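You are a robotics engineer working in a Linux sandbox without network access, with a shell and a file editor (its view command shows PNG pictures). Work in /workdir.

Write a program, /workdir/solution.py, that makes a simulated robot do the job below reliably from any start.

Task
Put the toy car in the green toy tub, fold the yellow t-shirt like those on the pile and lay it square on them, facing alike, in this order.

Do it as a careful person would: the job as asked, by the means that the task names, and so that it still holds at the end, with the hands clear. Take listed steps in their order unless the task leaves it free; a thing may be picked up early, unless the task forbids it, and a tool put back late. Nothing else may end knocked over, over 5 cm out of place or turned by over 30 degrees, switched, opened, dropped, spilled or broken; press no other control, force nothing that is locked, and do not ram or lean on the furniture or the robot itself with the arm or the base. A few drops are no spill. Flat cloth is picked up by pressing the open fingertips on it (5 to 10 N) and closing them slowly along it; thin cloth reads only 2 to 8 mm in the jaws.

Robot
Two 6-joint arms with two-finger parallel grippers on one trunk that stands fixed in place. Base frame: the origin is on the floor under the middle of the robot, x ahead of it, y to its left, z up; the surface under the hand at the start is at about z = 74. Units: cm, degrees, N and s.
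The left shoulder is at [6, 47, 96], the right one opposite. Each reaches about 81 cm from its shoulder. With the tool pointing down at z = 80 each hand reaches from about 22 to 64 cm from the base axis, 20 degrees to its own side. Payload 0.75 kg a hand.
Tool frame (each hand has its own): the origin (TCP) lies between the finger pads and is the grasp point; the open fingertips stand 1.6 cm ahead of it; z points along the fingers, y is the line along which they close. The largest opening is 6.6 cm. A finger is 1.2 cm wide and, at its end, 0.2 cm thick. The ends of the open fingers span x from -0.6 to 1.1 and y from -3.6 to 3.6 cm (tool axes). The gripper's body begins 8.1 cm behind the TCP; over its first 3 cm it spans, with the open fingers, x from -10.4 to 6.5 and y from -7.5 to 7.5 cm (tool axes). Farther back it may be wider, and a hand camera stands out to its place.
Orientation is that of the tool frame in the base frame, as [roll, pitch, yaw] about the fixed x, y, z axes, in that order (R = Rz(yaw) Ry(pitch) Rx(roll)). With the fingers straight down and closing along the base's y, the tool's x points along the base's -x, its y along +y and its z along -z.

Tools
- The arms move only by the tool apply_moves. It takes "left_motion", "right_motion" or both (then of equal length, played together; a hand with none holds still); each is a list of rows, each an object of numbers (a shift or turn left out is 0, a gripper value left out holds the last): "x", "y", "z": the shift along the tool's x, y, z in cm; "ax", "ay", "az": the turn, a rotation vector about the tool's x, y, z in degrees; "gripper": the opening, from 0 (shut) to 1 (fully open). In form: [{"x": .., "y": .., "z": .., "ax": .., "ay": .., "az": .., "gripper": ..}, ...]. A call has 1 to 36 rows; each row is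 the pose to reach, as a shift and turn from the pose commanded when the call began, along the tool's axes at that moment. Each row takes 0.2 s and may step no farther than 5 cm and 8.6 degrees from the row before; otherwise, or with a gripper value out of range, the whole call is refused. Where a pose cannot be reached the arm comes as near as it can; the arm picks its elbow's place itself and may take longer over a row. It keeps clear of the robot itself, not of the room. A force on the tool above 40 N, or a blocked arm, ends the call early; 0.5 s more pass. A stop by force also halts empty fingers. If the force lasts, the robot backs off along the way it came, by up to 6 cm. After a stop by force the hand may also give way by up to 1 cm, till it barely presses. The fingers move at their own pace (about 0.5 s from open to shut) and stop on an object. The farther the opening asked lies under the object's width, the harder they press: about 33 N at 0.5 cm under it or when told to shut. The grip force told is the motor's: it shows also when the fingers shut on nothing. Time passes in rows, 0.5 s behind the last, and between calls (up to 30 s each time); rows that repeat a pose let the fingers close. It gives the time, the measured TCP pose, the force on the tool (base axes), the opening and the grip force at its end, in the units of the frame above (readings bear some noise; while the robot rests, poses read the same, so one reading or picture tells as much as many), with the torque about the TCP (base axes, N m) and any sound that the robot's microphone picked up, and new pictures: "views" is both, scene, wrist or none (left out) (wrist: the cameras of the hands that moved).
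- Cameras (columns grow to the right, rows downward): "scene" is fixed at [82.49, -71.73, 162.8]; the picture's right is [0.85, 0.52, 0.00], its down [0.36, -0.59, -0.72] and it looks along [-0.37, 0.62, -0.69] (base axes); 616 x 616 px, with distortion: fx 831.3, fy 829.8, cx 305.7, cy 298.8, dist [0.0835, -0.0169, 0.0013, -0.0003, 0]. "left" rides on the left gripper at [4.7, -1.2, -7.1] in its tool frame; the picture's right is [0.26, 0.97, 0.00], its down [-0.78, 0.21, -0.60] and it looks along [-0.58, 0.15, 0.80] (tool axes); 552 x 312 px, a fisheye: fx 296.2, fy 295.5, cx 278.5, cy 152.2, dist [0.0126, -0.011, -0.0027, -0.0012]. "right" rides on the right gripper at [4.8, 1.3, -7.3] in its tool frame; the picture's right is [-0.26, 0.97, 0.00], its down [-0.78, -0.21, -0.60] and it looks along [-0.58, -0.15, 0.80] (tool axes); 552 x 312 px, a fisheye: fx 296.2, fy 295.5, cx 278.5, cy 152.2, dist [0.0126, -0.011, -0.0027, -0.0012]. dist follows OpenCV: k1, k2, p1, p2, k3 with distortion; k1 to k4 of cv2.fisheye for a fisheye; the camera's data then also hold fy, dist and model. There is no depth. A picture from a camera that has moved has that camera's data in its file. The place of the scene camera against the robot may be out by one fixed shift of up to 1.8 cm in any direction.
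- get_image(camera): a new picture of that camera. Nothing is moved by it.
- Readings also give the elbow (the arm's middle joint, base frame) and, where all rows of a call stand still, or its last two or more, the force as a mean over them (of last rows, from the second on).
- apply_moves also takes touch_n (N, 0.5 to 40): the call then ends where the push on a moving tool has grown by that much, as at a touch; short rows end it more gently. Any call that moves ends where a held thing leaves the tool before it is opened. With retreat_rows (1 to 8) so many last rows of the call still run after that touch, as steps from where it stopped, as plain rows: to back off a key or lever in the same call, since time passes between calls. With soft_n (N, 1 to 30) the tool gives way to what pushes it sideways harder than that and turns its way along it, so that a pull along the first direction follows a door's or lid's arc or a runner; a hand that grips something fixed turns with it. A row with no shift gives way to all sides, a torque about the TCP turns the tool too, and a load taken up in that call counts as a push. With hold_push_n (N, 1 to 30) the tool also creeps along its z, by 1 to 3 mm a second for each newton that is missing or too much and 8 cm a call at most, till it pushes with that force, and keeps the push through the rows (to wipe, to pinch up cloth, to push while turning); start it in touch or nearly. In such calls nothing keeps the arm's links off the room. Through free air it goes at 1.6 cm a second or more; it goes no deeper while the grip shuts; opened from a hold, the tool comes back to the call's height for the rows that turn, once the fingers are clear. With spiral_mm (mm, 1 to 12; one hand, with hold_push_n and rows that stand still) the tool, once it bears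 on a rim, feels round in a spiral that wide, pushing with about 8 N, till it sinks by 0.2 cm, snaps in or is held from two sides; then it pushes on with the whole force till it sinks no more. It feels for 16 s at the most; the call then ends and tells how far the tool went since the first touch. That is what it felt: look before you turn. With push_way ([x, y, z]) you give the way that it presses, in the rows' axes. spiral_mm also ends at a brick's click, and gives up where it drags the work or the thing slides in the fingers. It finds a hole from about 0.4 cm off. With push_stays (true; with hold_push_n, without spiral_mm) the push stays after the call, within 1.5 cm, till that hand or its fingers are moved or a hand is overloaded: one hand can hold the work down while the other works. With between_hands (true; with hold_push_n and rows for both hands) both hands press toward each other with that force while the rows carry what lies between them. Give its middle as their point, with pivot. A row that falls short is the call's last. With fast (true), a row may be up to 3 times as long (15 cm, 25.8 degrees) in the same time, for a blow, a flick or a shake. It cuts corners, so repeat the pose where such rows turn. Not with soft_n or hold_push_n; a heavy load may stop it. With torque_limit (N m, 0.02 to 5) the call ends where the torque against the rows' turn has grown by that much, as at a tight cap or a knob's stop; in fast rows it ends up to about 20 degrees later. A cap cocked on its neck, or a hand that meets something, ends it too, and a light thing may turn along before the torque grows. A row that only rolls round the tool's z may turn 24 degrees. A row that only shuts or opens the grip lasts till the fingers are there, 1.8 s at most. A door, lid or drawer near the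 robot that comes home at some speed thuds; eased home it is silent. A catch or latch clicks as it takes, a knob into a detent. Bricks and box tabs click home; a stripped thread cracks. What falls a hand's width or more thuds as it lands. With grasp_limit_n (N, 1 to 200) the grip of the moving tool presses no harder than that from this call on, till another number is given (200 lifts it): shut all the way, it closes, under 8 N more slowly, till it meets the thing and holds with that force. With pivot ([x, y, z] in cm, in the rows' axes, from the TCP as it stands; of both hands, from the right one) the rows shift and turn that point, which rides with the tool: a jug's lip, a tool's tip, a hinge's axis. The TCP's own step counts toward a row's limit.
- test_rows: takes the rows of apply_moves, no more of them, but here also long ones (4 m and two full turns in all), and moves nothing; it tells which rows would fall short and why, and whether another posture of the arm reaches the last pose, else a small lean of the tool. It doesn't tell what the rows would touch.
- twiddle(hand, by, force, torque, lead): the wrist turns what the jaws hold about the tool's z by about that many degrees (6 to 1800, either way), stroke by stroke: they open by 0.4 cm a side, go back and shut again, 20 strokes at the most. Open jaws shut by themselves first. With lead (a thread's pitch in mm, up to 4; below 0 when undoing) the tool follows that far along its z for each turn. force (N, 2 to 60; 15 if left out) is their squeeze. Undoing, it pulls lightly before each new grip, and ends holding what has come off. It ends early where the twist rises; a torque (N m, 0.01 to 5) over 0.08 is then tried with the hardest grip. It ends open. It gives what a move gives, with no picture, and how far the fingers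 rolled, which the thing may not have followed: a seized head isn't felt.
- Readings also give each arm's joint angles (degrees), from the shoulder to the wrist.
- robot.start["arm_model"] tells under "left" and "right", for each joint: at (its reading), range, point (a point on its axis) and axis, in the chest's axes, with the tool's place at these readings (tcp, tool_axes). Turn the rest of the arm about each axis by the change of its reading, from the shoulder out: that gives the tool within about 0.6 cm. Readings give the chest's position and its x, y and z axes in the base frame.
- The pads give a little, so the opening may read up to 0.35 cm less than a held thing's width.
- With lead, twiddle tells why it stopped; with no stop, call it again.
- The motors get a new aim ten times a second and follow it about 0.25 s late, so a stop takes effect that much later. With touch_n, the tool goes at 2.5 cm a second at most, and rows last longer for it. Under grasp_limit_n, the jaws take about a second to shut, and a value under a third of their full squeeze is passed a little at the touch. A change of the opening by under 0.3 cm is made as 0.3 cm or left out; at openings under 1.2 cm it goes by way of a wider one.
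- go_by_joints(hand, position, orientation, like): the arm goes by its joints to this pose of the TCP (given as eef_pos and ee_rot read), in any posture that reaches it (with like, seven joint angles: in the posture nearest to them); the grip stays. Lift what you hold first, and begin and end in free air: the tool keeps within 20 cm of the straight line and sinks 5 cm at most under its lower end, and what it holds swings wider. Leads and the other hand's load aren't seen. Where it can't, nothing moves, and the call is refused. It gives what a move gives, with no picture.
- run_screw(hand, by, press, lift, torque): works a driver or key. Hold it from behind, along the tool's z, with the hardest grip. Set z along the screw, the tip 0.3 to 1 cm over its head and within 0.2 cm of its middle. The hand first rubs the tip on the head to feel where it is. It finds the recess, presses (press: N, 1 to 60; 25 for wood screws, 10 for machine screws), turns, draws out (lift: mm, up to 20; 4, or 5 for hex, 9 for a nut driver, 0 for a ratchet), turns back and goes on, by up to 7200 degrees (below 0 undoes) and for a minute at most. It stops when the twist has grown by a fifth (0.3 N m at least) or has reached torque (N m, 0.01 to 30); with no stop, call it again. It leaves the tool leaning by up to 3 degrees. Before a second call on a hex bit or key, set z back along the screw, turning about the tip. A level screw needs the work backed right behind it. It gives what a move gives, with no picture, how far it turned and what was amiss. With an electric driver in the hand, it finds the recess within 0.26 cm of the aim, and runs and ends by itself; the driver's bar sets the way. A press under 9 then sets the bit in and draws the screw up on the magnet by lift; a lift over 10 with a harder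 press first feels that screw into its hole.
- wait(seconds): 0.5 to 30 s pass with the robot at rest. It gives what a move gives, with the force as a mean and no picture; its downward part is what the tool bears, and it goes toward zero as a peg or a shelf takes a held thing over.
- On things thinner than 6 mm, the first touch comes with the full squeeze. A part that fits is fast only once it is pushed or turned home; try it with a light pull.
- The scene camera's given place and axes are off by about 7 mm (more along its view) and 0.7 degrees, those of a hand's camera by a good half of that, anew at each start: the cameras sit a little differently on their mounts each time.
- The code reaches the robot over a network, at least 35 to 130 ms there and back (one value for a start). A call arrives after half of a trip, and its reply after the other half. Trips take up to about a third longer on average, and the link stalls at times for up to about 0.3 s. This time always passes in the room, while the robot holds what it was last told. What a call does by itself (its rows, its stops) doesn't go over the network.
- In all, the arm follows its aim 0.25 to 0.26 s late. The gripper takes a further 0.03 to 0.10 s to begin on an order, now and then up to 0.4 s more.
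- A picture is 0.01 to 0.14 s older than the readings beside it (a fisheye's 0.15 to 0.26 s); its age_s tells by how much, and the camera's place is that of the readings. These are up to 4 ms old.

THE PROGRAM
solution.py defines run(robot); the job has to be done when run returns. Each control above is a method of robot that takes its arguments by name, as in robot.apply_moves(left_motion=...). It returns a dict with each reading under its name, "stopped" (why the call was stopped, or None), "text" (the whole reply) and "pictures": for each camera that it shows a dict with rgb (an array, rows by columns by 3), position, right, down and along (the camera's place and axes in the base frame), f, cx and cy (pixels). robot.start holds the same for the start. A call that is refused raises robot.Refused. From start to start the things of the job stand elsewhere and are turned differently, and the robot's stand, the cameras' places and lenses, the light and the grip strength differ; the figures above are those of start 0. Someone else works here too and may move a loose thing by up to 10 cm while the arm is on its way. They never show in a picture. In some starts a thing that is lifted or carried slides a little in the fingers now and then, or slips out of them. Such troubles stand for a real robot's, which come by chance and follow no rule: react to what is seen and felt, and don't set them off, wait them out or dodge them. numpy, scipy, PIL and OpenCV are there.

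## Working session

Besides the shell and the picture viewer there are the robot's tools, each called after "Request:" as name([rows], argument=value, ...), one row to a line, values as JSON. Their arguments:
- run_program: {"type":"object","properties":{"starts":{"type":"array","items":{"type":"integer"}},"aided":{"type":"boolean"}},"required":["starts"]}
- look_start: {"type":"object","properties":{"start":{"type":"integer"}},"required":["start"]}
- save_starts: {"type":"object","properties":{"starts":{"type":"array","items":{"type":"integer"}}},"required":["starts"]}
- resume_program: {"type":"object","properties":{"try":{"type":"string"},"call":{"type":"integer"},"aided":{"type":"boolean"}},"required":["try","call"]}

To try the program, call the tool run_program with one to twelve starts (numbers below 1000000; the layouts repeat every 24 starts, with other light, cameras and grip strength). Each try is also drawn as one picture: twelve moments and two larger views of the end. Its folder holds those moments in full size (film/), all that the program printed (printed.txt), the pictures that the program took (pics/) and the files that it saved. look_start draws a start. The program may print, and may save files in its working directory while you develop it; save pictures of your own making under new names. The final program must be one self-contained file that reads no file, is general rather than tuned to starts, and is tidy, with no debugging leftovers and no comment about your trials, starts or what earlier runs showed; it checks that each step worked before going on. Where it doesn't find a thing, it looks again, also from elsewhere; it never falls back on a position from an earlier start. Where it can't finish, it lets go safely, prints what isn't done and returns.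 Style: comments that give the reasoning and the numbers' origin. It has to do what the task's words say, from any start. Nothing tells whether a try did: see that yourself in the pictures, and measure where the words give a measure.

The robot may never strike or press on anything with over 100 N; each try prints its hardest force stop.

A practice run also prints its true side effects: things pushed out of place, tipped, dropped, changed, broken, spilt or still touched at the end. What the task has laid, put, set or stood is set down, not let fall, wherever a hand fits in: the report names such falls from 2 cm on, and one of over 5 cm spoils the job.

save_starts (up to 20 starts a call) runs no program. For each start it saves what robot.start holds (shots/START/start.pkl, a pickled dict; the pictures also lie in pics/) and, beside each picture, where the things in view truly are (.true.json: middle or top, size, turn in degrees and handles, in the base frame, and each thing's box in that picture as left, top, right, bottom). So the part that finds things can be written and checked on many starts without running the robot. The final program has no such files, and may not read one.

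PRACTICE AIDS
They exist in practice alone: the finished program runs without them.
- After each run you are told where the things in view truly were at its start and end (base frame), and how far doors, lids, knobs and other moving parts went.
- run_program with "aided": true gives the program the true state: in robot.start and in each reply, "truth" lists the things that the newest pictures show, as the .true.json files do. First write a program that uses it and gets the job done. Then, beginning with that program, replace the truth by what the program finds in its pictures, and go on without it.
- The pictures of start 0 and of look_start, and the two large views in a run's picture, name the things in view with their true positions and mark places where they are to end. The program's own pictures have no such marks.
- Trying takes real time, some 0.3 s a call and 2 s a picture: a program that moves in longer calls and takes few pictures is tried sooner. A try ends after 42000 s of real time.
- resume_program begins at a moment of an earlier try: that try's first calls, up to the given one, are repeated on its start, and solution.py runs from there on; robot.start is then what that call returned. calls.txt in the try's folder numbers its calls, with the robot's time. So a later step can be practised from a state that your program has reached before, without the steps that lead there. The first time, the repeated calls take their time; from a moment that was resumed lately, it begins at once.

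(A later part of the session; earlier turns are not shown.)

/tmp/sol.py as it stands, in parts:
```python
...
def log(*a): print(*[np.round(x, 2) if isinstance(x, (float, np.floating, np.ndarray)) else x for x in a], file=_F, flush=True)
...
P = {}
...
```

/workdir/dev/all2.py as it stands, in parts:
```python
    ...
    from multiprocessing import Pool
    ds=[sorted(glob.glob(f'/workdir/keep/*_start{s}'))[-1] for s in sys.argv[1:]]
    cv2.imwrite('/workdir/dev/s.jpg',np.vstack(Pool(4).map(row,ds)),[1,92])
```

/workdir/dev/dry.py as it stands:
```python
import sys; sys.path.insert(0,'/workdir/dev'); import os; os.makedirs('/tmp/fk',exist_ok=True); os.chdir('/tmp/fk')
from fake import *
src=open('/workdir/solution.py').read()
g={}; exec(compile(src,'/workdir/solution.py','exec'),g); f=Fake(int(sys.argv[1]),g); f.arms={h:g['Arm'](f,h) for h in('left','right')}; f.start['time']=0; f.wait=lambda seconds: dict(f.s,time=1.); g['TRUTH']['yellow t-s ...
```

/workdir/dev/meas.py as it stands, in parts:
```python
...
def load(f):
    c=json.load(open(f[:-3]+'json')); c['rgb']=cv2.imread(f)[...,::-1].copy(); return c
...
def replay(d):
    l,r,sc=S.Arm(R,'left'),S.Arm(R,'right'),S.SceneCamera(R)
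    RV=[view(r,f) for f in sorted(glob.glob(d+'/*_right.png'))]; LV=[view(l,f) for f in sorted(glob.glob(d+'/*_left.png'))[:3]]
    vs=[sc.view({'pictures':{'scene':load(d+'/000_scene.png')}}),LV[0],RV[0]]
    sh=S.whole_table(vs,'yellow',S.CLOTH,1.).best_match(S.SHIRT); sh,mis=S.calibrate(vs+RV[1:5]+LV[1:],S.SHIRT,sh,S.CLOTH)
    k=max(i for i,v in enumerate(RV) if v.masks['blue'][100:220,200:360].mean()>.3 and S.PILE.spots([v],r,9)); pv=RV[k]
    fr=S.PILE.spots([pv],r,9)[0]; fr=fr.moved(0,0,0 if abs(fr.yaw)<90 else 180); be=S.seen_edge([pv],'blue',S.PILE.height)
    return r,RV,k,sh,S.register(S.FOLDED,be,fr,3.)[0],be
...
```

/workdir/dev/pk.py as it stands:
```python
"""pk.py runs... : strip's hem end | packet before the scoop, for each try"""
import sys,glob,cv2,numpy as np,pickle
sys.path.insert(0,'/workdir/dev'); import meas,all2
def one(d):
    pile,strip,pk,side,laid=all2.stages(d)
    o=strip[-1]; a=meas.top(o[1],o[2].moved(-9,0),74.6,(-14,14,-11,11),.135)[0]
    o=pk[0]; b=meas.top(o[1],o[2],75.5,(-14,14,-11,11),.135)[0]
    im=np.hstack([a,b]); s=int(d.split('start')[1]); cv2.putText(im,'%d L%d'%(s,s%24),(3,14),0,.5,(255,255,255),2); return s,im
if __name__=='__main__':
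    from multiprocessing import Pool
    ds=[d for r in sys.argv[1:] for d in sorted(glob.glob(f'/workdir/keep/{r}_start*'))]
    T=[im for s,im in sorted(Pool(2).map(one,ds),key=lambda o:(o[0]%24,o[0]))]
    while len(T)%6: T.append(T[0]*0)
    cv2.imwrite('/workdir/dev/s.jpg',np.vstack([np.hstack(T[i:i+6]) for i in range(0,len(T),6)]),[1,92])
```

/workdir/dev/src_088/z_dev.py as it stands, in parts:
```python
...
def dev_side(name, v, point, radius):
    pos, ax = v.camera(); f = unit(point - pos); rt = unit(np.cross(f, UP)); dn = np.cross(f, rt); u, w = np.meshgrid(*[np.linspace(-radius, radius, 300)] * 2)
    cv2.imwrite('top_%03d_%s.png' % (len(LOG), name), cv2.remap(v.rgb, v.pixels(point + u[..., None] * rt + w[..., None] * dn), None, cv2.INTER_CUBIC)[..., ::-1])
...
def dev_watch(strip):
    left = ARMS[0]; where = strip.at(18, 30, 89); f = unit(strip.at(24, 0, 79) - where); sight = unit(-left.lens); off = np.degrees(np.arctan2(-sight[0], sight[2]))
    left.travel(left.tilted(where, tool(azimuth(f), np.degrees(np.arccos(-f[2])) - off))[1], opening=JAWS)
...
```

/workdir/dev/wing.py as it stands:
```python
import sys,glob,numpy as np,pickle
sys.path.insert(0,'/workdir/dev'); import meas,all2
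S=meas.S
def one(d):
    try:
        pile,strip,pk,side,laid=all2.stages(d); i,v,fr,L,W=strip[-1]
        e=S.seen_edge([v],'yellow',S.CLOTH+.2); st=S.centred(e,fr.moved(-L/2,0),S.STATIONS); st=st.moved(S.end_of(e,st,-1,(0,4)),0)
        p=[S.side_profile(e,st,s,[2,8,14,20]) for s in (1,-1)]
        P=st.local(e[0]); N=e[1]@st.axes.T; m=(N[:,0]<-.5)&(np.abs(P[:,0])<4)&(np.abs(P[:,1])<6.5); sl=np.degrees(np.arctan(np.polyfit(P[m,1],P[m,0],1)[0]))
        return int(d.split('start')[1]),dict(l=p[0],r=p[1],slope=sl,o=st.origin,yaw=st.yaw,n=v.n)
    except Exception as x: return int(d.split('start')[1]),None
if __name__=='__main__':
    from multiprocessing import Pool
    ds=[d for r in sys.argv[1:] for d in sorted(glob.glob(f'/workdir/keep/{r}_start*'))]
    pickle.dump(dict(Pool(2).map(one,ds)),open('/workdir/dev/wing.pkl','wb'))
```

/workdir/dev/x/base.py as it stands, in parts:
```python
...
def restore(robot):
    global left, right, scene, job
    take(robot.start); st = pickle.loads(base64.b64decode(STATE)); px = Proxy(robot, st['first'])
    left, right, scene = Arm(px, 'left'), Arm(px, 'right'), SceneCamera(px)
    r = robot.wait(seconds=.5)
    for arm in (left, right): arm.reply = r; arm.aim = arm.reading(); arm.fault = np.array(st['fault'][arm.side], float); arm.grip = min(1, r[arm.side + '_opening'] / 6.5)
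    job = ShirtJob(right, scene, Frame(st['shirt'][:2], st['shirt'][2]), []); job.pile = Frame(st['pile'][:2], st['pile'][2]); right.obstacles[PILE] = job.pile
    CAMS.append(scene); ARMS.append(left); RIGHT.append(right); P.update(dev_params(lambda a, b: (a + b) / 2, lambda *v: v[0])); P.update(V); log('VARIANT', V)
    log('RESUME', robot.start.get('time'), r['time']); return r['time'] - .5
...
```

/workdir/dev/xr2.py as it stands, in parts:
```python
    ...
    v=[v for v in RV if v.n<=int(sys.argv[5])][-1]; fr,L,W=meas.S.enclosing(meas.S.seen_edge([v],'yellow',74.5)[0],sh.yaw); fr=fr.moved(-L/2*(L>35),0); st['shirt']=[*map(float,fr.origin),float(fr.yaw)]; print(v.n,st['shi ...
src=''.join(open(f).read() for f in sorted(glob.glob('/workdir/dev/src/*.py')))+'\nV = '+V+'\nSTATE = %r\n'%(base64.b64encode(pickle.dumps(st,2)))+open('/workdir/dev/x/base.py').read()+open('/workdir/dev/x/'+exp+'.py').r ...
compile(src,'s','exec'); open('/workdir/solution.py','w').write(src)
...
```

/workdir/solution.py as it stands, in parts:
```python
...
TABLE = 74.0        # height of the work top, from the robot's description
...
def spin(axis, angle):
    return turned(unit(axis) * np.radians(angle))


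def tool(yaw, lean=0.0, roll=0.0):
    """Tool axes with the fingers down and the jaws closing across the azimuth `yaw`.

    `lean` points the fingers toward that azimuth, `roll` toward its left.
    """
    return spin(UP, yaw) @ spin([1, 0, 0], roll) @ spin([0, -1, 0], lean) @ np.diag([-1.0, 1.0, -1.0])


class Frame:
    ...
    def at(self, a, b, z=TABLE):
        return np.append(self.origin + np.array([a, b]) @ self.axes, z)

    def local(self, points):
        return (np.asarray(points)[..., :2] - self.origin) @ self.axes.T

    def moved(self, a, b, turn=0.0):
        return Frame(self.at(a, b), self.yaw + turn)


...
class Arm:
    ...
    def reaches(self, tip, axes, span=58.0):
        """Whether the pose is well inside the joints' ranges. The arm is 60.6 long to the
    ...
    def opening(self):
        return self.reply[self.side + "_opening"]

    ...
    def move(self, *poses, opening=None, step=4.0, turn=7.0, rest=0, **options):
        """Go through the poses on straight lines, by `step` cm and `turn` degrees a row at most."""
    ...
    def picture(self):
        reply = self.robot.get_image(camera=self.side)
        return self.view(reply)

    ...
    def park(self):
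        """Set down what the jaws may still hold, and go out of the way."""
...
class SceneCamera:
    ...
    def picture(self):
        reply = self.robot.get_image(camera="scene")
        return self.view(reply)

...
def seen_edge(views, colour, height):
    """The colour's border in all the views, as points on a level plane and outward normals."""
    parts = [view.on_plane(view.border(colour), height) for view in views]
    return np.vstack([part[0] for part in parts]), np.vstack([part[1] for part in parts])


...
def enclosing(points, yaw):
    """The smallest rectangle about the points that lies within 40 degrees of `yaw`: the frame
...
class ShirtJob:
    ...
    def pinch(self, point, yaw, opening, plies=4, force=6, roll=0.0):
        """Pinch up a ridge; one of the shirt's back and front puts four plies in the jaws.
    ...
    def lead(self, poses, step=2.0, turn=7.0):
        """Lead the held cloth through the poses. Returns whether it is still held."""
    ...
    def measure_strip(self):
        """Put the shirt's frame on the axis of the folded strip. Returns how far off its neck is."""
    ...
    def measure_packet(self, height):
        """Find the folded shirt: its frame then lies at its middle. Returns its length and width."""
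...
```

View /workdir/dev/s1.jpg

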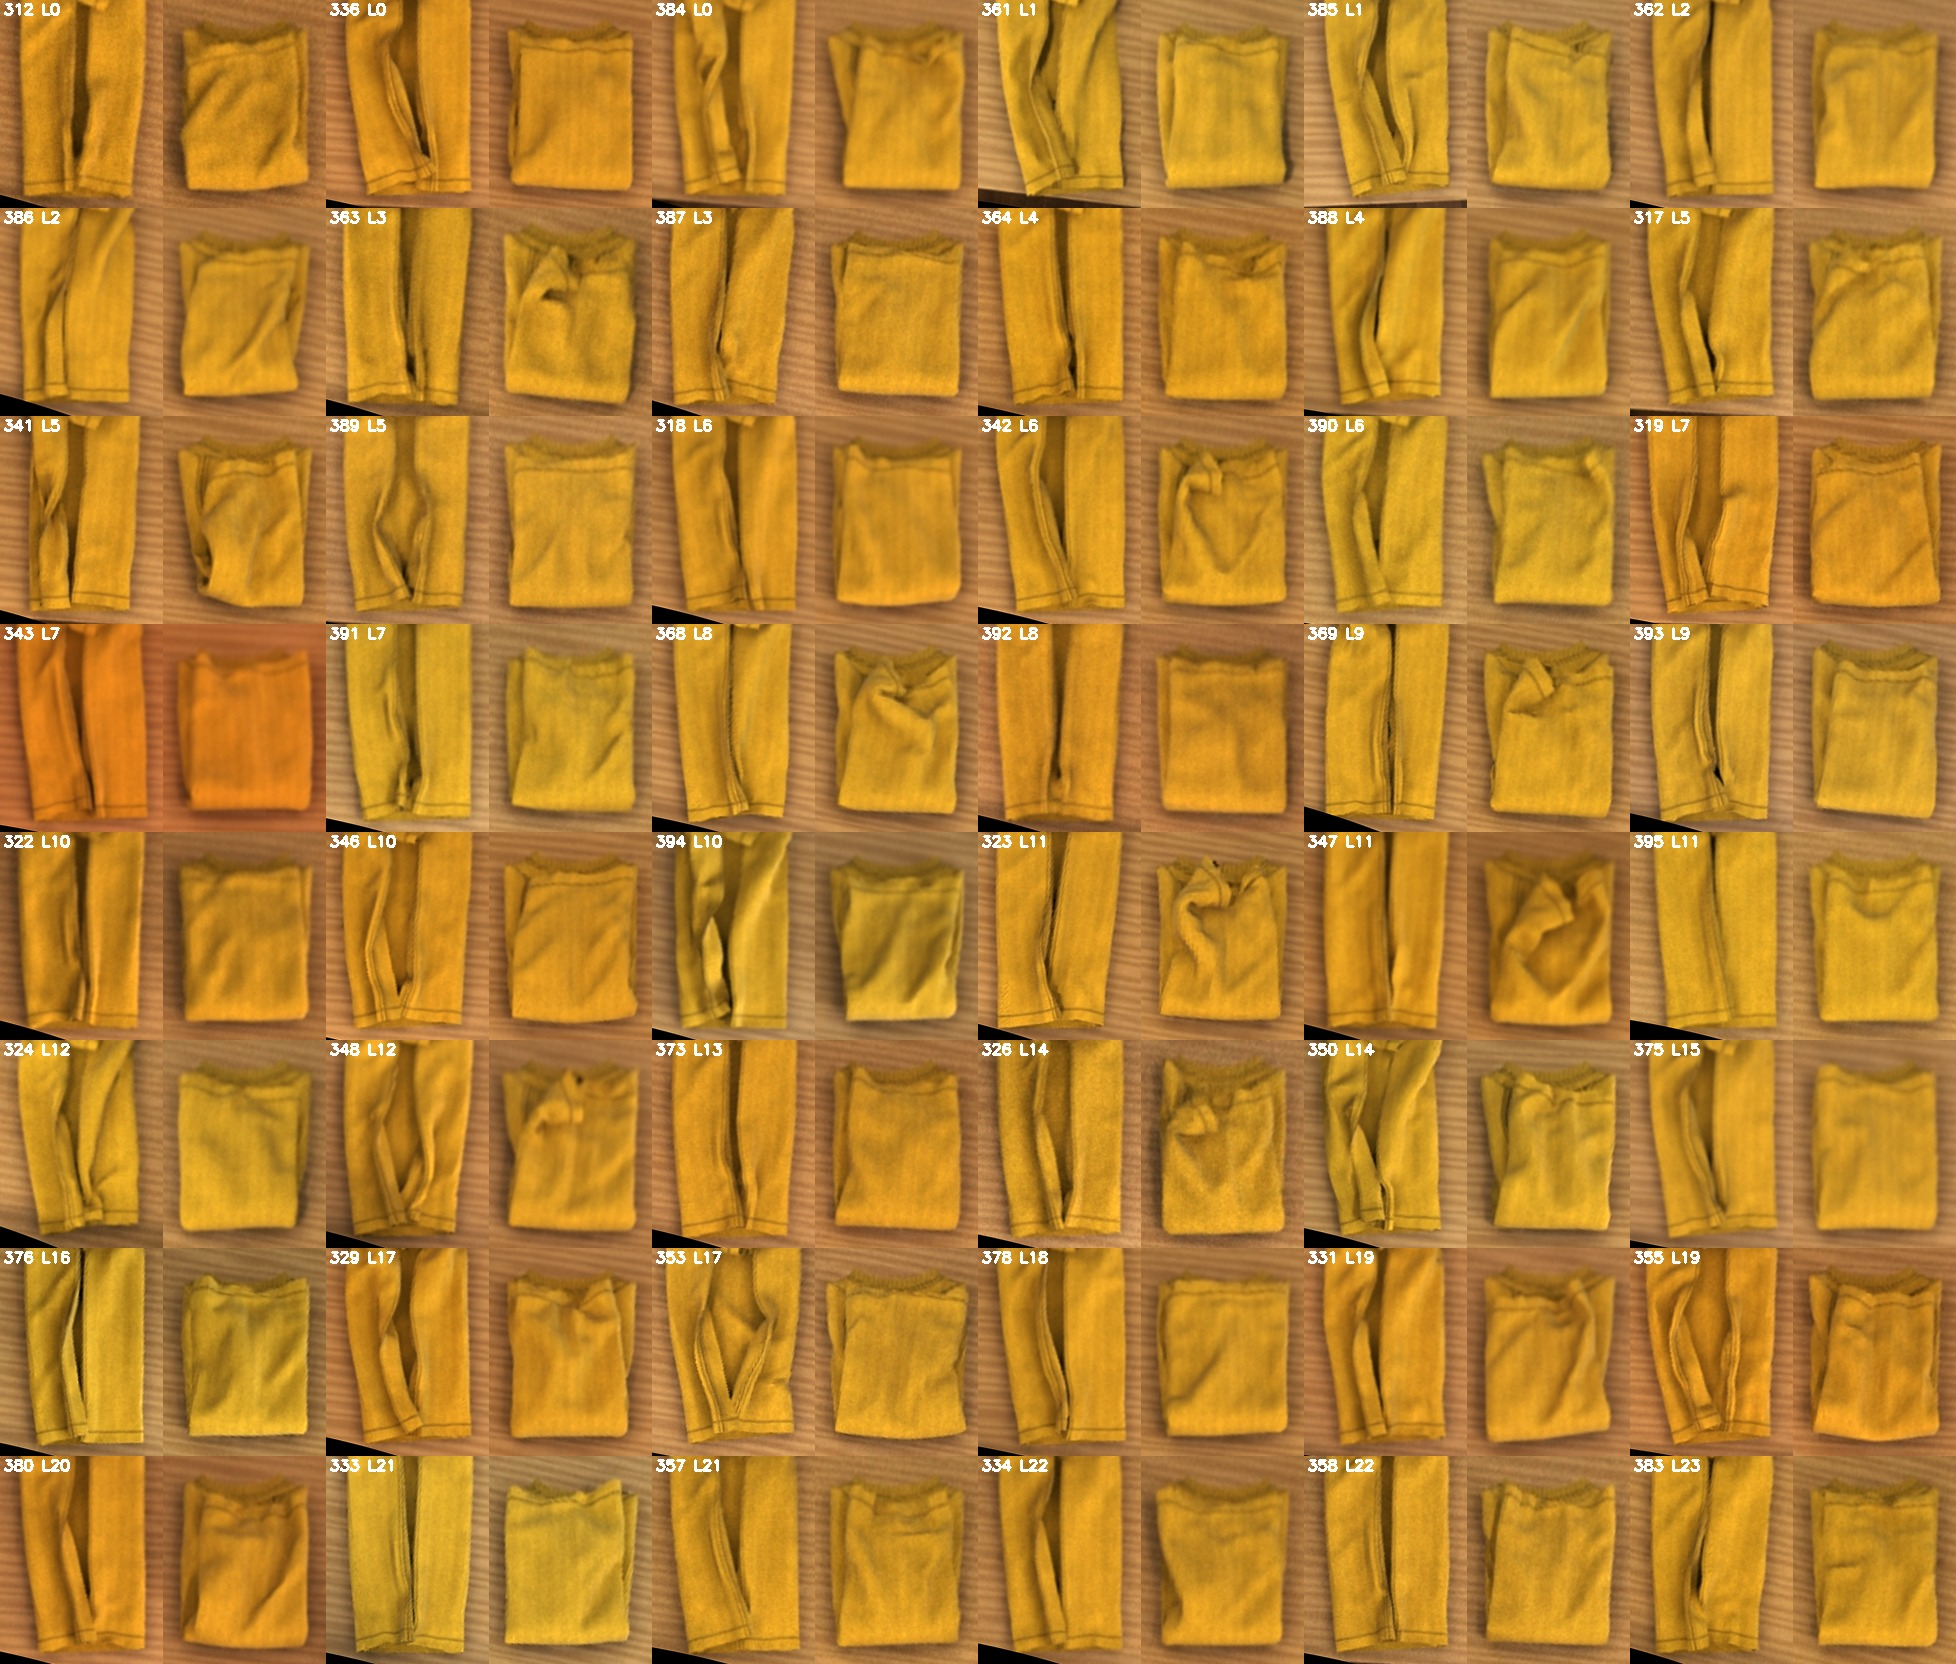

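```bash
cd /workdir && python3 - <<'E'
import pickle,numpy as np
from scipy.stats import mannwhitneyu
D={k:v for k,v in pickle.load(open('dev/wing.pkl','rb')).items() if v}
ear={412,413,415,416,417,441,443,420,422,403,427,405,430,407,363,342,368,369,323,347,348,326}
F={'l2':lambda v:v['l'][0],'r2':lambda v:v['r'][0],'l-r':lambda v:v['l'][0]-v['r'][0],'w2':lambda v:v['l'][0]+v['r'][0],'l8':lambda v:v['l'][1],'r8':lambda v:v['r'][1],'w14':lambda v:v['l'][2]+v['r'][2],'slope':lambda v:v['slope'],'x':lambda v:v['o'][0],'y':lambda v:v['o'][1],'yaw':lambda v:v['yaw']}
for n,f in F.items():
    a=np.array([f(v) for k,v in D.items() if k in ear]); b=np.array([f(v) for k,v in D.items() if k not in ear]); a=a[np.isfinite(a)]; b=b[np.isfinite(b)]
    print('%6s ear %.2f±%.2f (%d) flat %.2f±%.2f (%d) p=%.4f'%(n,a.mean(),a.std(),len(a),b.mean(),b.std(),len(b),mannwhitneyu(a,b).pvalue))
l=sorted((round(v['l'][0],1),k in ear) for k,v in D.items() if np.isfinite(v['l'][0]))
print(' '.join('%.1f%s'%(x,'E' if e else '') for x,e in l))
for k in sorted(ear): print(k,D[k]['l'].round(1),D[k]['r'].round(1),round(D[k]['slope']),D[k]['o'].round(),round(D[k]['yaw']),D[k]['n'])
E
cat dev/src/b_arm.py | head -230; cat dev/x/u1.py
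```

```text
    l2 ear 7.06±0.29 (22) flat 6.97±0.33 (74) p=0.2740
    r2 ear 7.43±0.25 (22) flat 7.52±0.33 (74) p=0.1895
   l-r ear -0.37±0.33 (22) flat -0.55±0.39 (74) p=0.0317
    w2 ear 14.49±0.43 (22) flat 14.48±0.54 (74) p=0.9409
    l8 ear 7.61±0.22 (22) flat 7.66±0.23 (74) p=0.4251
    r8 ear 7.64±0.18 (22) flat 7.68±0.23 (74) p=0.2701
   w14 ear 16.00±0.42 (22) flat 16.11±0.49 (74) p=0.2778
 slope ear -1.57±1.46 (22) flat -1.74±1.95 (74) p=0.7769
     x ear 28.87±2.54 (22) flat 29.80±2.81 (74) p=0.1467
     y ear -27.72±5.05 (22) flat -28.45±3.61 (74) p=0.8445
   yaw ear 5.37±2.15 (22) flat 5.08±2.88 (74) p=0.7769
6.0 6.1 6.2 6.2 6.3 6.5 6.5 6.5E 6.5E 6.6 6.6 6.6 6.6 6.7 6.7 6.7 6.7 6.7 6.7 6.7E 6.8 6.8 6.8 6.8 6.8E 6.8E 6.8E 6.9 6.9 6.9 6.9 6.9 6.9 6.9 6.9 6.9 6.9 6.9 6.9 6.9 6.9E 7.0 7.0 7.0 7.0 7.0 7.0 7.0E 7.0E 7.0E 7.1 7.1 7.1 7.1 7.1 7.1 7.1 7.1 7.1 7.1 7.1 7.1 7.1E 7.1E 7.2 7.2 7.2 7.2 7.2 7.2 7.2 7.2 7.2E 7.2E 7.2E 7.2E 7.2E 7.3 7.3 7.3 7.3 7.3 7.3 7.3 7.3 7.3E 7.4 7.4 7.4E 7.4E 7.4E 7.5 7.5 7.5 7.5 7.6E
323 [7.2 7.5 7.9 8.2] [7.2 7.5 8.  8.4] -3 [ 27. -33.] 4 120
326 [7.1 7.9 8.4 8.6] [7.8 7.9 8.3 8.6] -2 [ 33. -32.] 4 120
342 [7.2 7.8 8.4 9. ] [7.5 7.9 8.1 8.3] 0 [ 34. -34.] 6 117
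347 [7.3 7.8 8.2 8.2] [7.4 7.7 8.  8.2] -1 [ 27. -33.] 6 121
348 [6.8 7.7 8.3 8.5] [7.1 7.5 8.2 8.5] -3 [ 27. -17.] 1 123
363 [7.4 7.8 8.3 8.5] [7.5 7.7 8.1 8.5] 1 [ 27. -27.] 6 125
368 [6.5 7.2 7.6 7.9] [6.9 7.4 7.4 7.6] -4 [ 27. -29.] 9 155
369 [7.4 7.8 8.  7.9] [7.4 7.6 7.9 8.2] 0 [ 27. -29.] 5 118
403 [7.  7.8 8.3 8.5] [7.7 7.9 8.1 8.4] -2 [ 30. -25.] 3 113
405 [6.7 7.5 8.1 8.3] [7.2 7.5 7.8 8.1] -3 [ 27. -16.] 4 122
407 [7.  7.4 7.8 7.9] [7.  7.4 7.7 7.9] -2 [ 27. -28.] 10 122
412 [6.5 7.3 8.1 8.4] [7.7 7.6 7.7 7.9] -4 [ 28. -22.] 4 118
413 [7.6 8.  8.5 8.7] [7.7 8.  8.2 8.3] -1 [ 33. -33.] 10 149
415 [6.8 7.5 8.2 8.4] [7.7 7.8 8.  8.3] 0 [ 33. -32.] 4 155
416 [6.9 7.4 7.9 8.2] [7.5 7.5 7.7 8. ] -1 [ 27. -27.] 5 127
417 [6.8 7.6 7.9 8.2] [7.5 7.5 7.9 8.2] -4 [ 27. -29.] 6 131
420 [7.2 7.8 8.1 8.1] [7.4 7.7 8.  8.3] -3 [ 27. -19.] 4 137
422 [7.4 7.4 7.9 8.2] [7.5 7.6 7.6 7.7] 0 [ 33. -31.] 8 126
427 [7.2 7.7 7.8 7.8] [7.2 7.4 7.7 7.9] 0 [ 30. -26.] 5 113
430 [7.1 7.4 8.  8.1] [7.3 7.5 7.8 7.9] 0 [ 28. -28.] 5 119
441 [7.2 7.9 8.2 8.5] [7.8 7.9 8.1 8.2] -2 [ 27. -27.] 2 130
443 [7.  7.4 8.  8.4] [7.2 7.5 7.8 8.3] -1 [ 27. -33.] 6 121

# ---------------------------------------------------------------- arms

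class Arm:
    """One arm. Poses are (fingertip point, tool axes) as they truly are in the room.

    The readings come from the motors and are some degrees off. `fault` holds the offsets of
    the six joints, the hand camera's shift and turn on its mount, and a shift of the whole
    arm; `calibrate` finds them, and every pose is converted with them.
    """

    # How large these faults are expected to be. The wrist's are the "2 to 6 degrees" of the
    # robot's description; the others keep the fingertips within its "some millimetres".
    spread = np.array([0.7, 0.7, 1.0, 2.5, 3.0, 3.0] + [0.3] * 3 + [0.4] * 3 + [0.35, 0.35, 0.7])

    def __init__(self, robot, side):
        self.robot, self.side, self.reply = robot, side, robot.start
        model = robot.start["arm_model"][side]
        joints = np.array(model["point"], float)
        self.shoulder = joints[1] + robot.start["chest position"]
        self.upper = np.linalg.norm(joints[3] - joints[1])
        self.fore = np.linalg.norm(joints[5] - joints[3])
        self.hand = np.linalg.norm(model["tcp"] - joints[5]) + TIP
        self.fault = np.zeros(15)
        self.aim = self.reading()       # rows count from the commanded pose, so keep track of it
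        self.grip = 1.0
        self.obstacles = {}             # the frames of things to keep clear of, by their kind
        tip, axes = self.aim
        self.lens = axes.T @ (robot.start["pictures"][side]["position"] - tip)
        # The joints' offsets leave the fingertips about right in the middle of the work space.
        middle = np.array([45.0, self.shoulder[1] / 2, 85.0])
        _, hinges, pivots = self.posture(middle, tool(0))
        self.neutral = np.cross(hinges, middle - pivots).T

    # -- kinematics

    def posture(self, tip, axes):
        """(span to the wrist, forearm roll, wrist pitch, hand roll), joint axes, points on them."""
        wrist = tip - self.hand * axes[:, 2]
        out = wrist - self.shoulder
        span = np.linalg.norm(out)
        level = unit(out * [1, 1, 0])
        across = np.cross(UP, level)
        cosine = (self.upper ** 2 + span ** 2 - self.fore ** 2) / (2 * self.upper * span)
        rise = np.arcsin(out[2] / span) + np.arccos(np.clip(cosine, -1, 1))
        elbow = self.shoulder + self.upper * (np.cos(rise) * level + np.sin(rise) * UP)
        fore, fingers = unit(wrist - elbow), axes[:, 2]
        hinge = unit(np.cross(fore, fingers) + 1e-9 * across)
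        angles = np.degrees([np.arctan2(np.cross(across, hinge) @ fore, across @ hinge),
                             np.arccos(np.clip(fore @ fingers, -1, 1)),
                             np.arctan2(np.cross(hinge, axes[:, 1]) @ fingers, hinge @ axes[:, 1])])
        return ((span, *angles), np.array([UP, across, across, fore, hinge, fingers]),
                np.array([self.shoulder, self.shoulder, elbow, wrist, wrist, wrist]))

    def gain(self, pose, camera=None):
        """The matrix from `fault` to the shift and turn of the fingertips, or of the camera."""
        _, hinges, pivots = self.posture(*pose)
        point = pose[0] if camera is None else camera
        gain = np.zeros((6, 15))
        gain[:3, :6] = np.radians(np.cross(hinges, point - pivots).T - self.neutral)
        gain[3:, :6] = np.radians(hinges.T)
        gain[:3, 12:] = np.eye(3)
        if camera is not None:
            gain[:3, 6:9], gain[3:, 9:12] = pose[1], np.radians(pose[1])
        return gain

    def convert(self, pose, sign):
        """From a pose as read to the true one (sign 1), or back (sign -1)."""
        error = sign * self.gain(pose) @ self.fault
        return pose[0] + error[:3], turned(error[3:]) @ pose[1]

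    def reaches(self, tip, axes, span=58.0):
        """Whether the pose is well inside the joints' ranges. The arm is 60.6 long to the
        wrist; near that stretch it sags, and its reckoned force nears the 40 N stop."""
        (length, fore_roll, pitch, hand_roll), _, _ = self.posture(*self.convert((tip, axes), -1))
        hand = tip + HAND @ axes.T
        on_stand = np.any((hand[:, 0] < STAND[0]) & (hand[:, 2] < STAND[1]))
        return (14 < length < span and 12 < pitch < 118 and abs(fore_roll) < 140 and abs(hand_roll) < 165
                and not on_stand and (tip + BODY @ axes.T)[:, 2].min() > TABLE + 0.2)

    def bumps(self, tip, axes):
        """Whether the gripper's body comes within 4 cm of an obstacle's sides and 1 cm of its top."""
        body = tip + BODY @ axes.T
        return any(np.any(np.all(np.abs(frame.local(body)) < [kind.length / 2 + 4, kind.width / 2 + 4], axis=1)
                          & (body[:, 2] < kind.height + 1.5))
                   for kind, frame in self.obstacles.items())

    def tilted(self, tip, axes, span=58.0):
        """The least lean from or toward the shoulder that brings the pose in reach, and that pose."""
        across = heading(azimuth(tip - self.shoulder) - 90)
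        for lean in sorted(range(-44, 90, 2), key=abs):
            if self.reaches(tip, spin(across, lean) @ axes, span):
                return abs(lean), (tip, spin(across, lean) @ axes)
        return np.inf, None

    def stance(self, tip, yaw, roll=0.0, lean=0.0, most=46):
        """The pose at `tip`, tilted no more than the reach asks. The hand gives up its roll
        rather than tilt by more than `most` degrees, or bump into something."""
        options = []
        for share in np.linspace(1, 0, 11 if roll else 2):
            cost, pose = self.tilted(tip, tool(yaw, lean, roll * share), 58.5 - 0.5 * share)
            options.append((cost + 100 * bool(pose and self.bumps(*pose)), pose))
            if options[-1][0] <= most:
                break
        pose = min(options, key=lambda option: option[0])[1]
        if pose is None:
            raise Unfinished("the %s hand doesn't reach %s" % (self.side, np.round(tip)))
        return pose

    def level_stance(self, tip, yaw, roll=0.0):
        """As `stance`, with both fingertips at one height; if need be the jaws give up some of
        their yaw for it. Beyond 45 degrees of lean the gripper's body would near the table."""
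        radial = wrap(azimuth(tip - self.shoulder) - yaw, 180)
        for share in np.linspace(0, 1, 5):
            for lean in sorted(range(-44, 45, 2), key=abs):
                axes = tool(yaw + share * radial, lean, roll)
                if self.reaches(tip, axes, 58 + share):
                    return tip, axes
        raise Unfinished("the %s hand doesn't reach %s" % (self.side, np.round(tip)))

    # -- readings

    def reading(self):
        axes = Rotation.from_euler("xyz", self.reply[self.side + "_ee_rot"], degrees=True).as_matrix()
        return np.array(self.reply[self.side + "_eef_pos"], float) + TIP * axes[:, 2], axes

    def pose(self):
        return self.convert(self.reading(), 1)

    def goal(self):
        return self.convert(self.aim, 1)

    def opening(self):
        return self.reply[self.side + "_opening"]

    def squeeze(self):
        return self.reply[self.side + "_grasp_force"]

    # -- moves

    def send(self, poses, **options):
        """One call through poses given as read. Returns whether it ran to its end."""
        tip, axes = self.aim
        rows = []
        for point, turn in poses:
            shift = axes.T @ (point - tip) - TIP * (axes.T @ turn[:, 2] - UP)
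            rotvec = np.degrees(Rotation.from_matrix(axes.T @ turn).as_rotvec())
            values = [*shift, *rotvec, self.grip]
            rows.append(dict(zip(("x", "y", "z", "ax", "ay", "az", "gripper"), map(float, values))))
        self.reply = self.robot.apply_moves(**{self.side + "_motion": rows}, **options)
        dev_call(self, poses[-1], options)  #DEV
        self.aim = poses[-1]
        if self.reply["stopped"] or "out of reach" in self.reply["text"]:
            self.aim = self.reading()
            return False
        if "hold_push_n" in options:    # the aim has crept to about 0.8 under the hand
            self.aim = np.append(self.aim[0][:2], self.reading()[0][2] - 0.8), self.aim[1]
        return True

    def move(self, *poses, opening=None, step=4.0, turn=7.0, rest=0, **options):
        """Go through the poses on straight lines, by `step` cm and `turn` degrees a row at most."""
        if opening is not None:
            self.grip = min(1.0, opening / JAWS)
        rows, (tip, axes) = [], self.aim
        for pose in poses:
            to_tip, to_axes = self.convert(pose, -1)
            rotvec = Rotation.from_matrix(axes.T @ to_axes).as_rotvec()
            count = int(np.ceil(max(np.linalg.norm(to_tip - tip) / step,
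                                    np.degrees(np.linalg.norm(rotvec)) / turn, 1e-6)))
            rows += [(tip + (to_tip - tip) * k, axes @ turned(rotvec * k))
                     for k in np.arange(1, count + 1) / count]
            tip, axes = to_tip, to_axes
        rows += [(tip, axes)] * rest
        return all(self.send(rows[i:i + 36], **options) for i in range(0, len(rows), 36))

    def stay(self, rows, opening=None, **options):
        return self.move(opening=opening, rest=rows, **options)

    def pushing(self, force):
        """The options for a push straight down."""
        return dict(hold_push_n=force, push_way=[float(v) for v in self.aim[1].T @ -UP])

    def shortfall(self, tip):
        """What friction and sag have left between the fingertips and `tip`."""
        return tip - self.pose()[0]

    def travel(self, pose, opening=None):
        """Go to a pose through free air: first up, then over, then down."""
        clear = TABLE + 10.0            # over the tub, the pile and the robot's own stand
        for _ in range(3):              # friction alone can set off a force stop
            start, way = self.goal(), []
            if np.linalg.norm((pose[0] - start[0])[:2]) > 3 or np.trace(pose[1].T @ start[1]) < 2.5:
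                first, last = (self.raised(end, max(clear, end[0][2])) for end in (start, pose))
                way = [first] * int(start[0][2] < clear - 1) + [self.midway(first, last), last]
            if self.move(*way, pose, opening=opening, rest=1):
                return
        raise Unfinished("the %s arm is blocked: %s" % (self.side, self.reply["stopped"]))

    def midway(self, first, last):
        """The pose between two, with the hand's roll halfway: its joint can't pass 180 degrees."""
        tip, fingers = (first[0] + last[0]) / 2, unit(first[1][:, 2] + last[1][:, 2])
        axes = Rotation.align_vectors([fingers, first[1][:, 1]], [UP, [0, 1, 0]], [1e4, 1])[0].as_matrix()
        rolls = [self.posture(*pose)[0][3] for pose in (first, last, (tip, axes))]
        return tip, axes @ spin(UP, (rolls[0] + rolls[1]) / 2 - rolls[2])

    def raised(self, pose, height):
        """The pose lifted to `height`, and drawn toward the shoulder if that keeps it in reach."""
        tip = np.append(pose[0][:2], height)
        inward = unit((self.shoulder - tip) * [1, 1, 0])
        back = next((d for d in range(10) if self.reaches(tip + d * inward, pose[1], 58.5)), 0)
        return tip + back * inward, pose[1]

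    # -- looking

    def viewpoint(self, target, yaw, distance, slant=0.0):
        """The pose that shows `target` between the open fingertips, from about `distance` away and
        `slant` degrees off the vertical, or as near to that as the arm reaches. None if there is none."""
        sight = unit(-self.lens)
        offset = np.degrees(np.arctan2(-sight[0], sight[2]))
        wishes = sorted((nearer + 0.4 * abs(more) + 0.1 * abs(swing), nearer, more, swing)
                        for nearer in np.arange(0, distance / 3, 2)
                        for more in range(-20, 45, 4) for swing in (0, -25, 25))
        for _, nearer, more, swing in wishes:
            axes = tool(yaw + swing, slant + more - offset)
            tip = target - axes @ sight * (distance - nearer - np.linalg.norm(self.lens))
            if tip[0] > min(STAND[0] + 4, target[0] - 1) and self.reaches(tip, axes, 57.0):
                return tip, axes
        return None

    def look(self, target, yaw, distance, slant=0.0):

def run(robot):
    restore(robot)
    try: job.fold_hem(); job.lay()
    except Unfinished as e: print('NOT DONE', e)
    right.park()
```

```bash
cd /workdir
cat > dev/cn.py <<'E'
"""cn.py start... : run, picture number and call number of the last look at the strip"""
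import sys,glob,os,pickle
D=pickle.load(open('/workdir/dev/wing.pkl','rb'))
def call_of(d,n):
    ps=sorted(int(os.path.basename(f)[:3]) for f in glob.glob(f'/workdir/keep/{d}/*.png')); ps=[p for p in ps if p]
    cs=[l.split() for l in open(f'/workdir/runs/{d}/calls.txt') if 'get_image' in l]; assert len(cs)==len(ps),(len(cs),len(ps))
    return cs[ps.index(n)][:2]
if __name__=='__main__':
    for s in sys.argv[1:]:
        d=os.path.basename(sorted(glob.glob(f'/workdir/keep/*_start{s}'))[-1]); print(d,'pic',D[int(s)]['n'],'call',call_of(d,D[int(s)]['n']))
E
python3 dev/cn.py 441 443 417 416 420 430 427 442 415; cat dev/src/z_dev.py; cat dev/x/h4.py; grep -n "def tool" -A12 dev/src/a_geometry.py
```

```text
089_start441 pic 130 call ['104', '204.1']
089_start443 pic 121 call ['98', '178.6']
087_start417 pic 131 call ['107', '190.8']
087_start416 pic 127 call ['102', '196.8']
088_start420 pic 137 call ['110', '214.2']
088_start430 pic 119 call ['98', '186.0']
088_start427 pic 113 call ['93', '175.9']
089_start442 pic 126 call ['102', '194.8']
087_start415 pic 155 call ['127', '238.6']

# ---------------------------------------------------------------- dev only
import pickle, sys
_F = open('log.txt', 'w'); TRUTH = {}; LOG = []; NOW = [0.]
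def log(*a): print(*[np.round(x, 2) if isinstance(x, (float, np.floating, np.ndarray)) else x for x in a], file=_F, flush=True)
def take(r):
    for t in r.get('truth') or []: TRUTH[t['name']] = t
def dev_call(arm, pose, options):
    r = arm.reply; h = arm.side; take(r); NOW[0] = r['time']; LOG.append(0)
    f = sys._getframe(1); names = []
    while f and len(names) < 2:
        if f.f_code.co_name not in ('send', 'move', '<genexpr>', 'stay', 'travel'): names.append(f.f_code.co_name)
        f = f.f_back
    log(len(LOG), '<'.join(names), h[0], r['time'], np.round(pose[0], 1), 'err', np.round(arm.reading()[0] - pose[0], 1), 'F', r[h + '_force'], 'op', r[h + '_opening'], r[h + '_grasp_force'],
        (r['stopped'] or '')[:80], 'REACH' if 'out of reach' in r['text'] else '')
def dev_picture(arm, r): take(r); LOG.append(0)
def dev_top(name, view, frame, box=(-6, 50, -28, 28), z=74.5, res=.16, marks=()):
    A, B = np.meshgrid(np.arange(box[1], box[0], -res), np.arange(box[3], box[2], -res), indexing='ij')
    P = np.dstack([frame.origin + np.dstack([A, B]) @ frame.axes, np.full(A.shape, z)])
    im = np.ascontiguousarray(cv2.remap(view.rgb, view.pixels(P), None, cv2.INTER_CUBIC)[..., ::-1])
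    for a, b in marks: cv2.circle(im, (int((box[3] - b) / res), int((box[1] - a) / res)), 1, (255, 0, 255), -1)
    cv2.imwrite('top_%03d_%s.png' % (len(LOG), name), im)
def dev_truth(name, frame=None):
    t = TRUTH.get(name)
    if t: log('  TRUTH', name, {k: v for k, v in t.items() if k not in ('name', 'box', 'foot_top_z')})
    if t and frame is not None and 'neck' in t: log('  TRUTH local', 'neck', frame.local(t['neck']), 'own', frame.local(t.get('own_corners', t['corners'])).round(1).tolist())
def dev_side(name, v, point, radius):
    pos, ax = v.camera(); f = unit(point - pos); rt = unit(np.cross(f, UP)); dn = np.cross(f, rt); u, w = np.meshgrid(*[np.linspace(-radius, radius, 300)] * 2)
    cv2.imwrite('top_%03d_%s.png' % (len(LOG), name), cv2.remap(v.rgb, v.pixels(point + u[..., None] * rt + w[..., None] * dn), None, cv2.INTER_CUBIC)[..., ::-1])
CAMS = []
def dev_snap(name, point, radius):
    for c in CAMS: dev_side(name, c.picture(), point, radius)
MARKS = np.vstack([np.linspace(p, q, 4) for p, q in zip(FOLDED, FOLDED[1:])])
P = {}
def dev_start(robot):
    take(robot.start); g = np.random.default_rng(int(robot.start['pictures']['scene']['rgb'].sum()) % 100003 + SEED)
    U = lambda a, b: round(float(g.uniform(a, b)), 2); C = lambda *v: v[int(g.integers(len(v)))]
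    Q = dev_params(U, C); P.update(Q); log('PARAMS', Q)
SEED = 0
ARMS = []
def dev_watch(strip):
    left = ARMS[0]; where = strip.at(18, 30, 89); f = unit(strip.at(24, 0, 79) - where); sight = unit(-left.lens); off = np.degrees(np.arctan2(-sight[0], sight[2]))
    left.travel(left.tilted(where, tool(azimuth(f), np.degrees(np.arccos(-f[2])) - off))[1], opening=JAWS)
def dev_hem(strip):
    dev_side('hem', ARMS[0].picture(), strip.at(strip.local(RIGHT[0].pose()[0])[0] - 2, 0, 80), 13)
RIGHT = []
def dev_turn(pile):
    arm = RIGHT[0]; t, ax = arm.pose(); g = arm.goal()[1]
    log('AT', pile.local(t), t[2] - TABLE, 'a-axis in tool', ax.T @ pile.ahead, 'asked', g.T @ pile.ahead)
    v = ARMS[0].picture(); dev_top('obs', v, pile.moved(0, 10), (-24, 24, -24, 24), TABLE + 2, .16, MARKS - [0, 10]); dev_side('side', v, pile.at(0, 10, 78), 22)
def dev_params(U, C): return dict(hb=1.2, sd=1.8, watch=0)
def dev_shear(name, frame):
    if not P['watch']: return
    v = RIGHT[0].picture(); t = TRUTH['yellow t-shirt']; cv2.imwrite('raw_%03d_%s.png' % (len(LOG), name), v.rgb[..., ::-1])
    log('SHEAR', name, 'neck', frame.local(t['neck']), 'own', frame.local(t['own_corners']).round(1).tolist(), 'tip', frame.local(RIGHT[0].pose()[0]))

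def dev_tip_car(arm, scene, way):
    job = CarJob(arm, scene); b = scene.picture(); tub, view = TUB.locate(arm, [b], 30); car, seen = CAR.locate(arm, [view, b], 22)
    pick, place = job.plan(car, tub)
    if not job.pick_up(job.hover(pick, 6.0), 3.1): return
    opts = [(r, car.at(0, 0, TABLE + h), spin(car.ahead, s * r) @ pick[1]) for r, h in ((75, 5.2),) for s in (way, -way)]
    o = next((o for o in opts if arm.reaches(*o[1:])), None); log('TIP', o and o[0])
    if o: arm.move((o[1] + 5 * UP, o[2]), o[1:], step=1.5)
    else: arm.move(pick, step=1)
    t, ax = arm.goal(); arm.move((t + 1.0 * np.sign(ax[2, 1]) * ax[:, 1] * bool(o), ax), opening=4.6, rest=3); t, ax = arm.goal(); arm.move((t - 5 * ax[:, 2] + UP, ax), (t - 5 * ax[:, 2] + 8 * UP, ax), step=1.5)

def run(robot):
    restore(robot); arm = right; neck, strip = job.measure_strip(), job.shirt; bite = P['ha']
    crowded = P.get('x0', 26) - strip.origin[0]
    if crowded > 0:
        job.slide(strip.moved(crowded + .5, 0), (30, 0, TABLE + 1), 0); neck, strip = job.measure_strip(), job.shirt
    if P.get('ht'): start = job.scoop(Frame(strip.origin, strip.yaw + 90), bite, 3, P['ht'])
    else: start = job.pinch(strip.at(bite, 0), strip.yaw + 90, P.get('hw', JAWS), 7, -5)
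    if start is None: return
    a, goal = strip.local(start)[0], neck - P['hd'] - bite; log('AT', a)
    span, high, way = goal + P['ho'] - a, P['hh'], []; r0 = -P.get('ht', 0)
    for t in np.linspace(0, 1, 17)[1:]:
        height = 0.3 + (P['hz'] - 0.3) * t + min(high * min(1, P['hs'] * np.sin(np.pi * t)), P['hu'] * t * span)
        way.append(arm.stance(strip.at(a + span * t, 0, TABLE + max(height, 2.5 * bool(r0))), strip.yaw + 90, r0 + (P['hr'] - r0) * min(1, P.get('hq', 5) * t), most=90))
    way.append(arm.stance(strip.at(goal, 0, TABLE + 3), strip.yaw + 90, P['hr'], most=90))
    log('ROLLS', [round(np.degrees(np.arcsin(-w[1][:, 2] @ strip.ahead))) for w in way])
    if P.get('see'):
        dev_watch(strip); dev_hem(strip)
        for k0, k1 in ((0, 3), (3, 6), (6, 9), (9, 12), (12, 14), (14, 17)): job.lead(way[k0:k1], step=1.5); dev_hem(strip)
    else: job.lead(way, step=P.get('hv', 1.5))
    if P.get('sweep'):
        z = P.get('szz', 3); so = P.get('so', 3.0)
        arm.move(arm.stance(strip.at(goal + so / 2 - .3, 0, TABLE + z), strip.yaw + 90, P['hr'], most=90), opening=so, step=.6, rest=1)
        arm.move(*[arm.stance(strip.at(goal + d, 0, TABLE + h), strip.yaw + 90, P['hr'], most=90) for d, h in ((P['sweep'], z), (P['sweep'] + 1, 8))], step=1.2)
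    else: job.let_go()
    if P.get('see'): dev_hem(strip); left.park()
    job.shirt = strip.moved(30, 0); job.measure_packet(TABLE + 1)
55:def tool(yaw, lean=0.0, roll=0.0):
56-    """Tool axes with the fingers down and the jaws closing across the azimuth `yaw`.
57-
58-    `lean` points the fingers toward that azimuth, `roll` toward its left.
59-    """
60-    return spin(UP, yaw) @ spin([1, 0, 0], roll) @ spin([0, -1, 0], lean) @ np.diag([-1.0, 1.0, -1.0])
61-
62-
63-class Frame:
64-    """A flat frame on the table: `a` runs along the azimuth `yaw`, `b` to its left."""
65-
66-    def __init__(self, origin, yaw):
67-        self.origin = np.array(origin[:2], float)
```

```bash
cd /workdir && cat > dev/xr3.py <<'E'
"""xr3.py exp V start[:pic]... : one experiment file for several resume points (default: last look at the strip)"""
import sys,glob,pickle,base64,os
sys.path.insert(0,'/workdir/dev'); import meas,cn
exp,V=sys.argv[1:3]; ST={}
for s in sys.argv[3:]:
    s,*n=s.split(':'); d=os.path.basename(sorted(glob.glob(f'/workdir/keep/*_start{s}'))[-1]); n=int(n[0]) if n else cn.D[int(s)]['n']
    first=pickle.load(open(f'/workdir/shots/{int(s)%24}/start.pkl','rb'))
    first={k:v for k,v in first.items() if k!='pictures'}|{'pictures':{c:{'position':list(map(float,p['position']))} for c,p in first['pictures'].items()}}
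    r,RV,k,sh,pile,be=meas.replay(f'/workdir/keep/{d}'); p=[*map(float,pile.origin),float(pile.yaw)]
    v=[v for v in RV if v.n<=n][-1]; fr,L,W=meas.S.enclosing(meas.S.seen_edge([v],'yellow',74.5)[0],sh.yaw); fr=fr.moved(-L/2*(L>35),0)
    c,t=cn.call_of(d,v.n); print(d,'call',c)
    ST[float(t)]=base64.b64encode(pickle.dumps(dict(first=first,fault=dict(right=list(map(float,r.fault)),left=[0]*15),size=None,pile=p,shirt=[*map(float,fr.origin),float(fr.yaw)]),2))
src=''.join(open(f).read() for f in sorted(glob.glob('/workdir/dev/src/*.py')))+'\nV = '+V+'\nSTATES = %r\n'%ST+open('/workdir/dev/x/base.py').read().replace("b64decode(STATE)","b64decode(STATES[min(STATES, key=lambda t: abs(t - robot.wait(seconds=.5)['time'] + 1) if 'time' not in robot.start else abs(t - robot.start['time']))])")+open('/workdir/dev/x/'+exp+'.py').read()
compile(src,'s','exec'); open('/workdir/solution.py','w').write(src)
os.system(f'python3 /workdir/dev/dry.py {int(s)%24}')
E
cat > dev/x/w1.py <<'E'

def run(robot):
    restore(robot); arm = right; neck, strip = job.measure_strip(), job.shirt; bite = P.get('bite', 1.8); b0 = P.get('b0', 0)
    start = job.pinch(strip.at(bite, b0), strip.yaw + 90 + P.get('py', 0), P.get('hw', 5.4), 4, 7, -5)
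    if start is None: return
    log('AT', strip.local(start), 'op', arm.opening())
    start, goal = strip.local(start)[0], neck - bite - 7.6; span = goal - start
    def pose(a, height, most=70, s=0):
        tip = strip.at(a, b0 - P['hb'] * min(1, (a - start) / span), TABLE + height)
        turns = (spin(strip.ahead, -P.get('bank', 0) * s) @ tool(strip.yaw + 90 + P.get('py', 0) + P.get('tw', 0) * s, 0, roll) for roll in range(most, -62, -2))
        return next(((tip, axes) for axes in turns if arm.reaches(tip, axes)), None)
    arch = [pose(start + span * t, 0.3 + 3.7 * t + min(P.get('hh', 12) * min(1, 1.3 * np.sin(np.pi * t)), t * span), int(70 * min(1, 5 * t)), min(1, 2 * np.sin(np.pi * t))) for t in np.linspace(0, 1, 17)[1:]]
    arch = [step for step in arch + [pose(goal, 3)] if step]
    log('ARCH', len(arch), [round(np.degrees(np.arctan2(-w[1][:, 2] @ strip.ahead, -w[1][2, 2]))) for w in arch])
    def see():
        p = strip.at(strip.local(arm.pose()[0])[0] - 2, 0, 81); dev_side('hemL', left.picture(), p, 14); dev_side('hemS', scene.picture(), p, 14)
        cv2.imwrite('top_%03d_hemR.png' % len(LOG), cv2.resize(right.picture().rgb[..., ::-1], (300, 170), interpolation=cv2.INTER_AREA))
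    if P.get('see'):
        dev_watch(strip)
        for k0, k1 in ((0, 3), (3, 6), (6, 9), (9, 12), (12, 14), (14, 17)): job.lead(arch[k0:k1], step=1.5); see()
    else: job.lead(arch, step=1.5)
    arm.move(pose(goal + 1.2, 3) or arch[-1], opening=3.0, step=0.6, rest=1)
    arm.move(*[step for step in [pose(goal + a, height) for a, height in ((3, 3), (4.5, 3), (6, 3), (7, 8))] if step], step=1.2)
    if P.get('see'): left.park()
    job.shirt = strip.moved(32, 0); job.measure_packet(TABLE + 1)
E
grep -h RESUME runs/08*/log.txt | head -3; python3 dev/xr3.py w1 'dict(see=1)' 443 417 420 430 441
```

```text
RESUME 267.6 268.7
dry 41
089_start443 call 98
087_start417 call 107
088_start420 call 110
088_start430 call 98
089_start441 call 104
```

Request:
resume_program(try="089_start443", call=98, aided=true)

```text
start 443: the program ran to its end; ended at 226 s after 40 calls; force stops 0; side effects: none; picture: runs/090_start443/film.png
truly, at the start (base frame, cm): toy car middle [41.1, -6.3, 76.2], turned 83.0 degrees; toy tub top [55.3, 9.3, 74.4], turned -56.0 degrees; yellow t-shirt middle [47.3, -30.1, 74.2], its own corners (two of the hem, then the upper outer ends) [[26.1, -49.2, 74.2], [22.5, -16.0, 74.2], [56.1, -3.8, 74.3], [61.4, -54.0, 74.3]], the middle of its top edge [67.5, -28.0, 74.2], 100% lying open; green toy tub middle [55.3, 9.3, 76.2], turned -56.0 degrees
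truly, at the end (base frame, cm): toy car middle [55.1, 9.0, 76.6], turned 123.0 degrees; toy tub top [55.3, 9.4, 74.4], turned -56.0 degrees; yellow t-shirt middle [55.8, -30.0, 75.5], its own corners (two of the hem, then the upper outer ends) [[64.4, -29.3, 74.9], [65.3, -27.3, 74.8], [60.8, -33.7, 75.4], [60.2, -24.8, 74.9]], the middle of its top edge [67.3, -28.7, 74.2], 26% lying open; green toy tub middle [55.3, 9.4, 76.2], turned -56.0 degrees
```

Request:
resume_program(try="087_start417", call=107, aided=true)

```text
start 417: the program ran to its end; ended at 234 s after 38 calls; force stops 0; side effects: none; picture: runs/091_start417/film.png
truly, at the start (base frame, cm): toy car middle [38.5, 17.3, 76.2], turned -74.0 degrees; toy tub top [56.8, 15.8, 74.4], turned -86.0 degrees; yellow t-shirt middle [50.2, -24.7, 74.2], its own corners (two of the hem, then the upper outer ends) [[29.1, -43.9, 74.2], [25.3, -10.8, 74.2], [58.8, 1.6, 74.3], [64.4, -48.5, 74.3]], the middle of its top edge [70.4, -22.5, 74.2], 100% lying open; green toy tub middle [56.8, 15.8, 76.2], turned -86.0 degrees
truly, at the end (base frame, cm): toy car middle [56.6, 16.1, 76.6], turned -86.0 degrees; toy tub top [56.8, 15.8, 74.4], turned -86.0 degrees; yellow t-shirt middle [55.5, -25.4, 75.3], its own corners (two of the hem, then the upper outer ends) [[63.3, -25.9, 75.5], [64.2, -24.8, 74.9], [61.5, -29.6, 75.7], [59.3, -18.0, 75.0]], the middle of its top edge [67.6, -23.4, 74.2], 27% lying open; green toy tub middle [56.8, 15.8, 76.2], turned -86.0 degrees
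```

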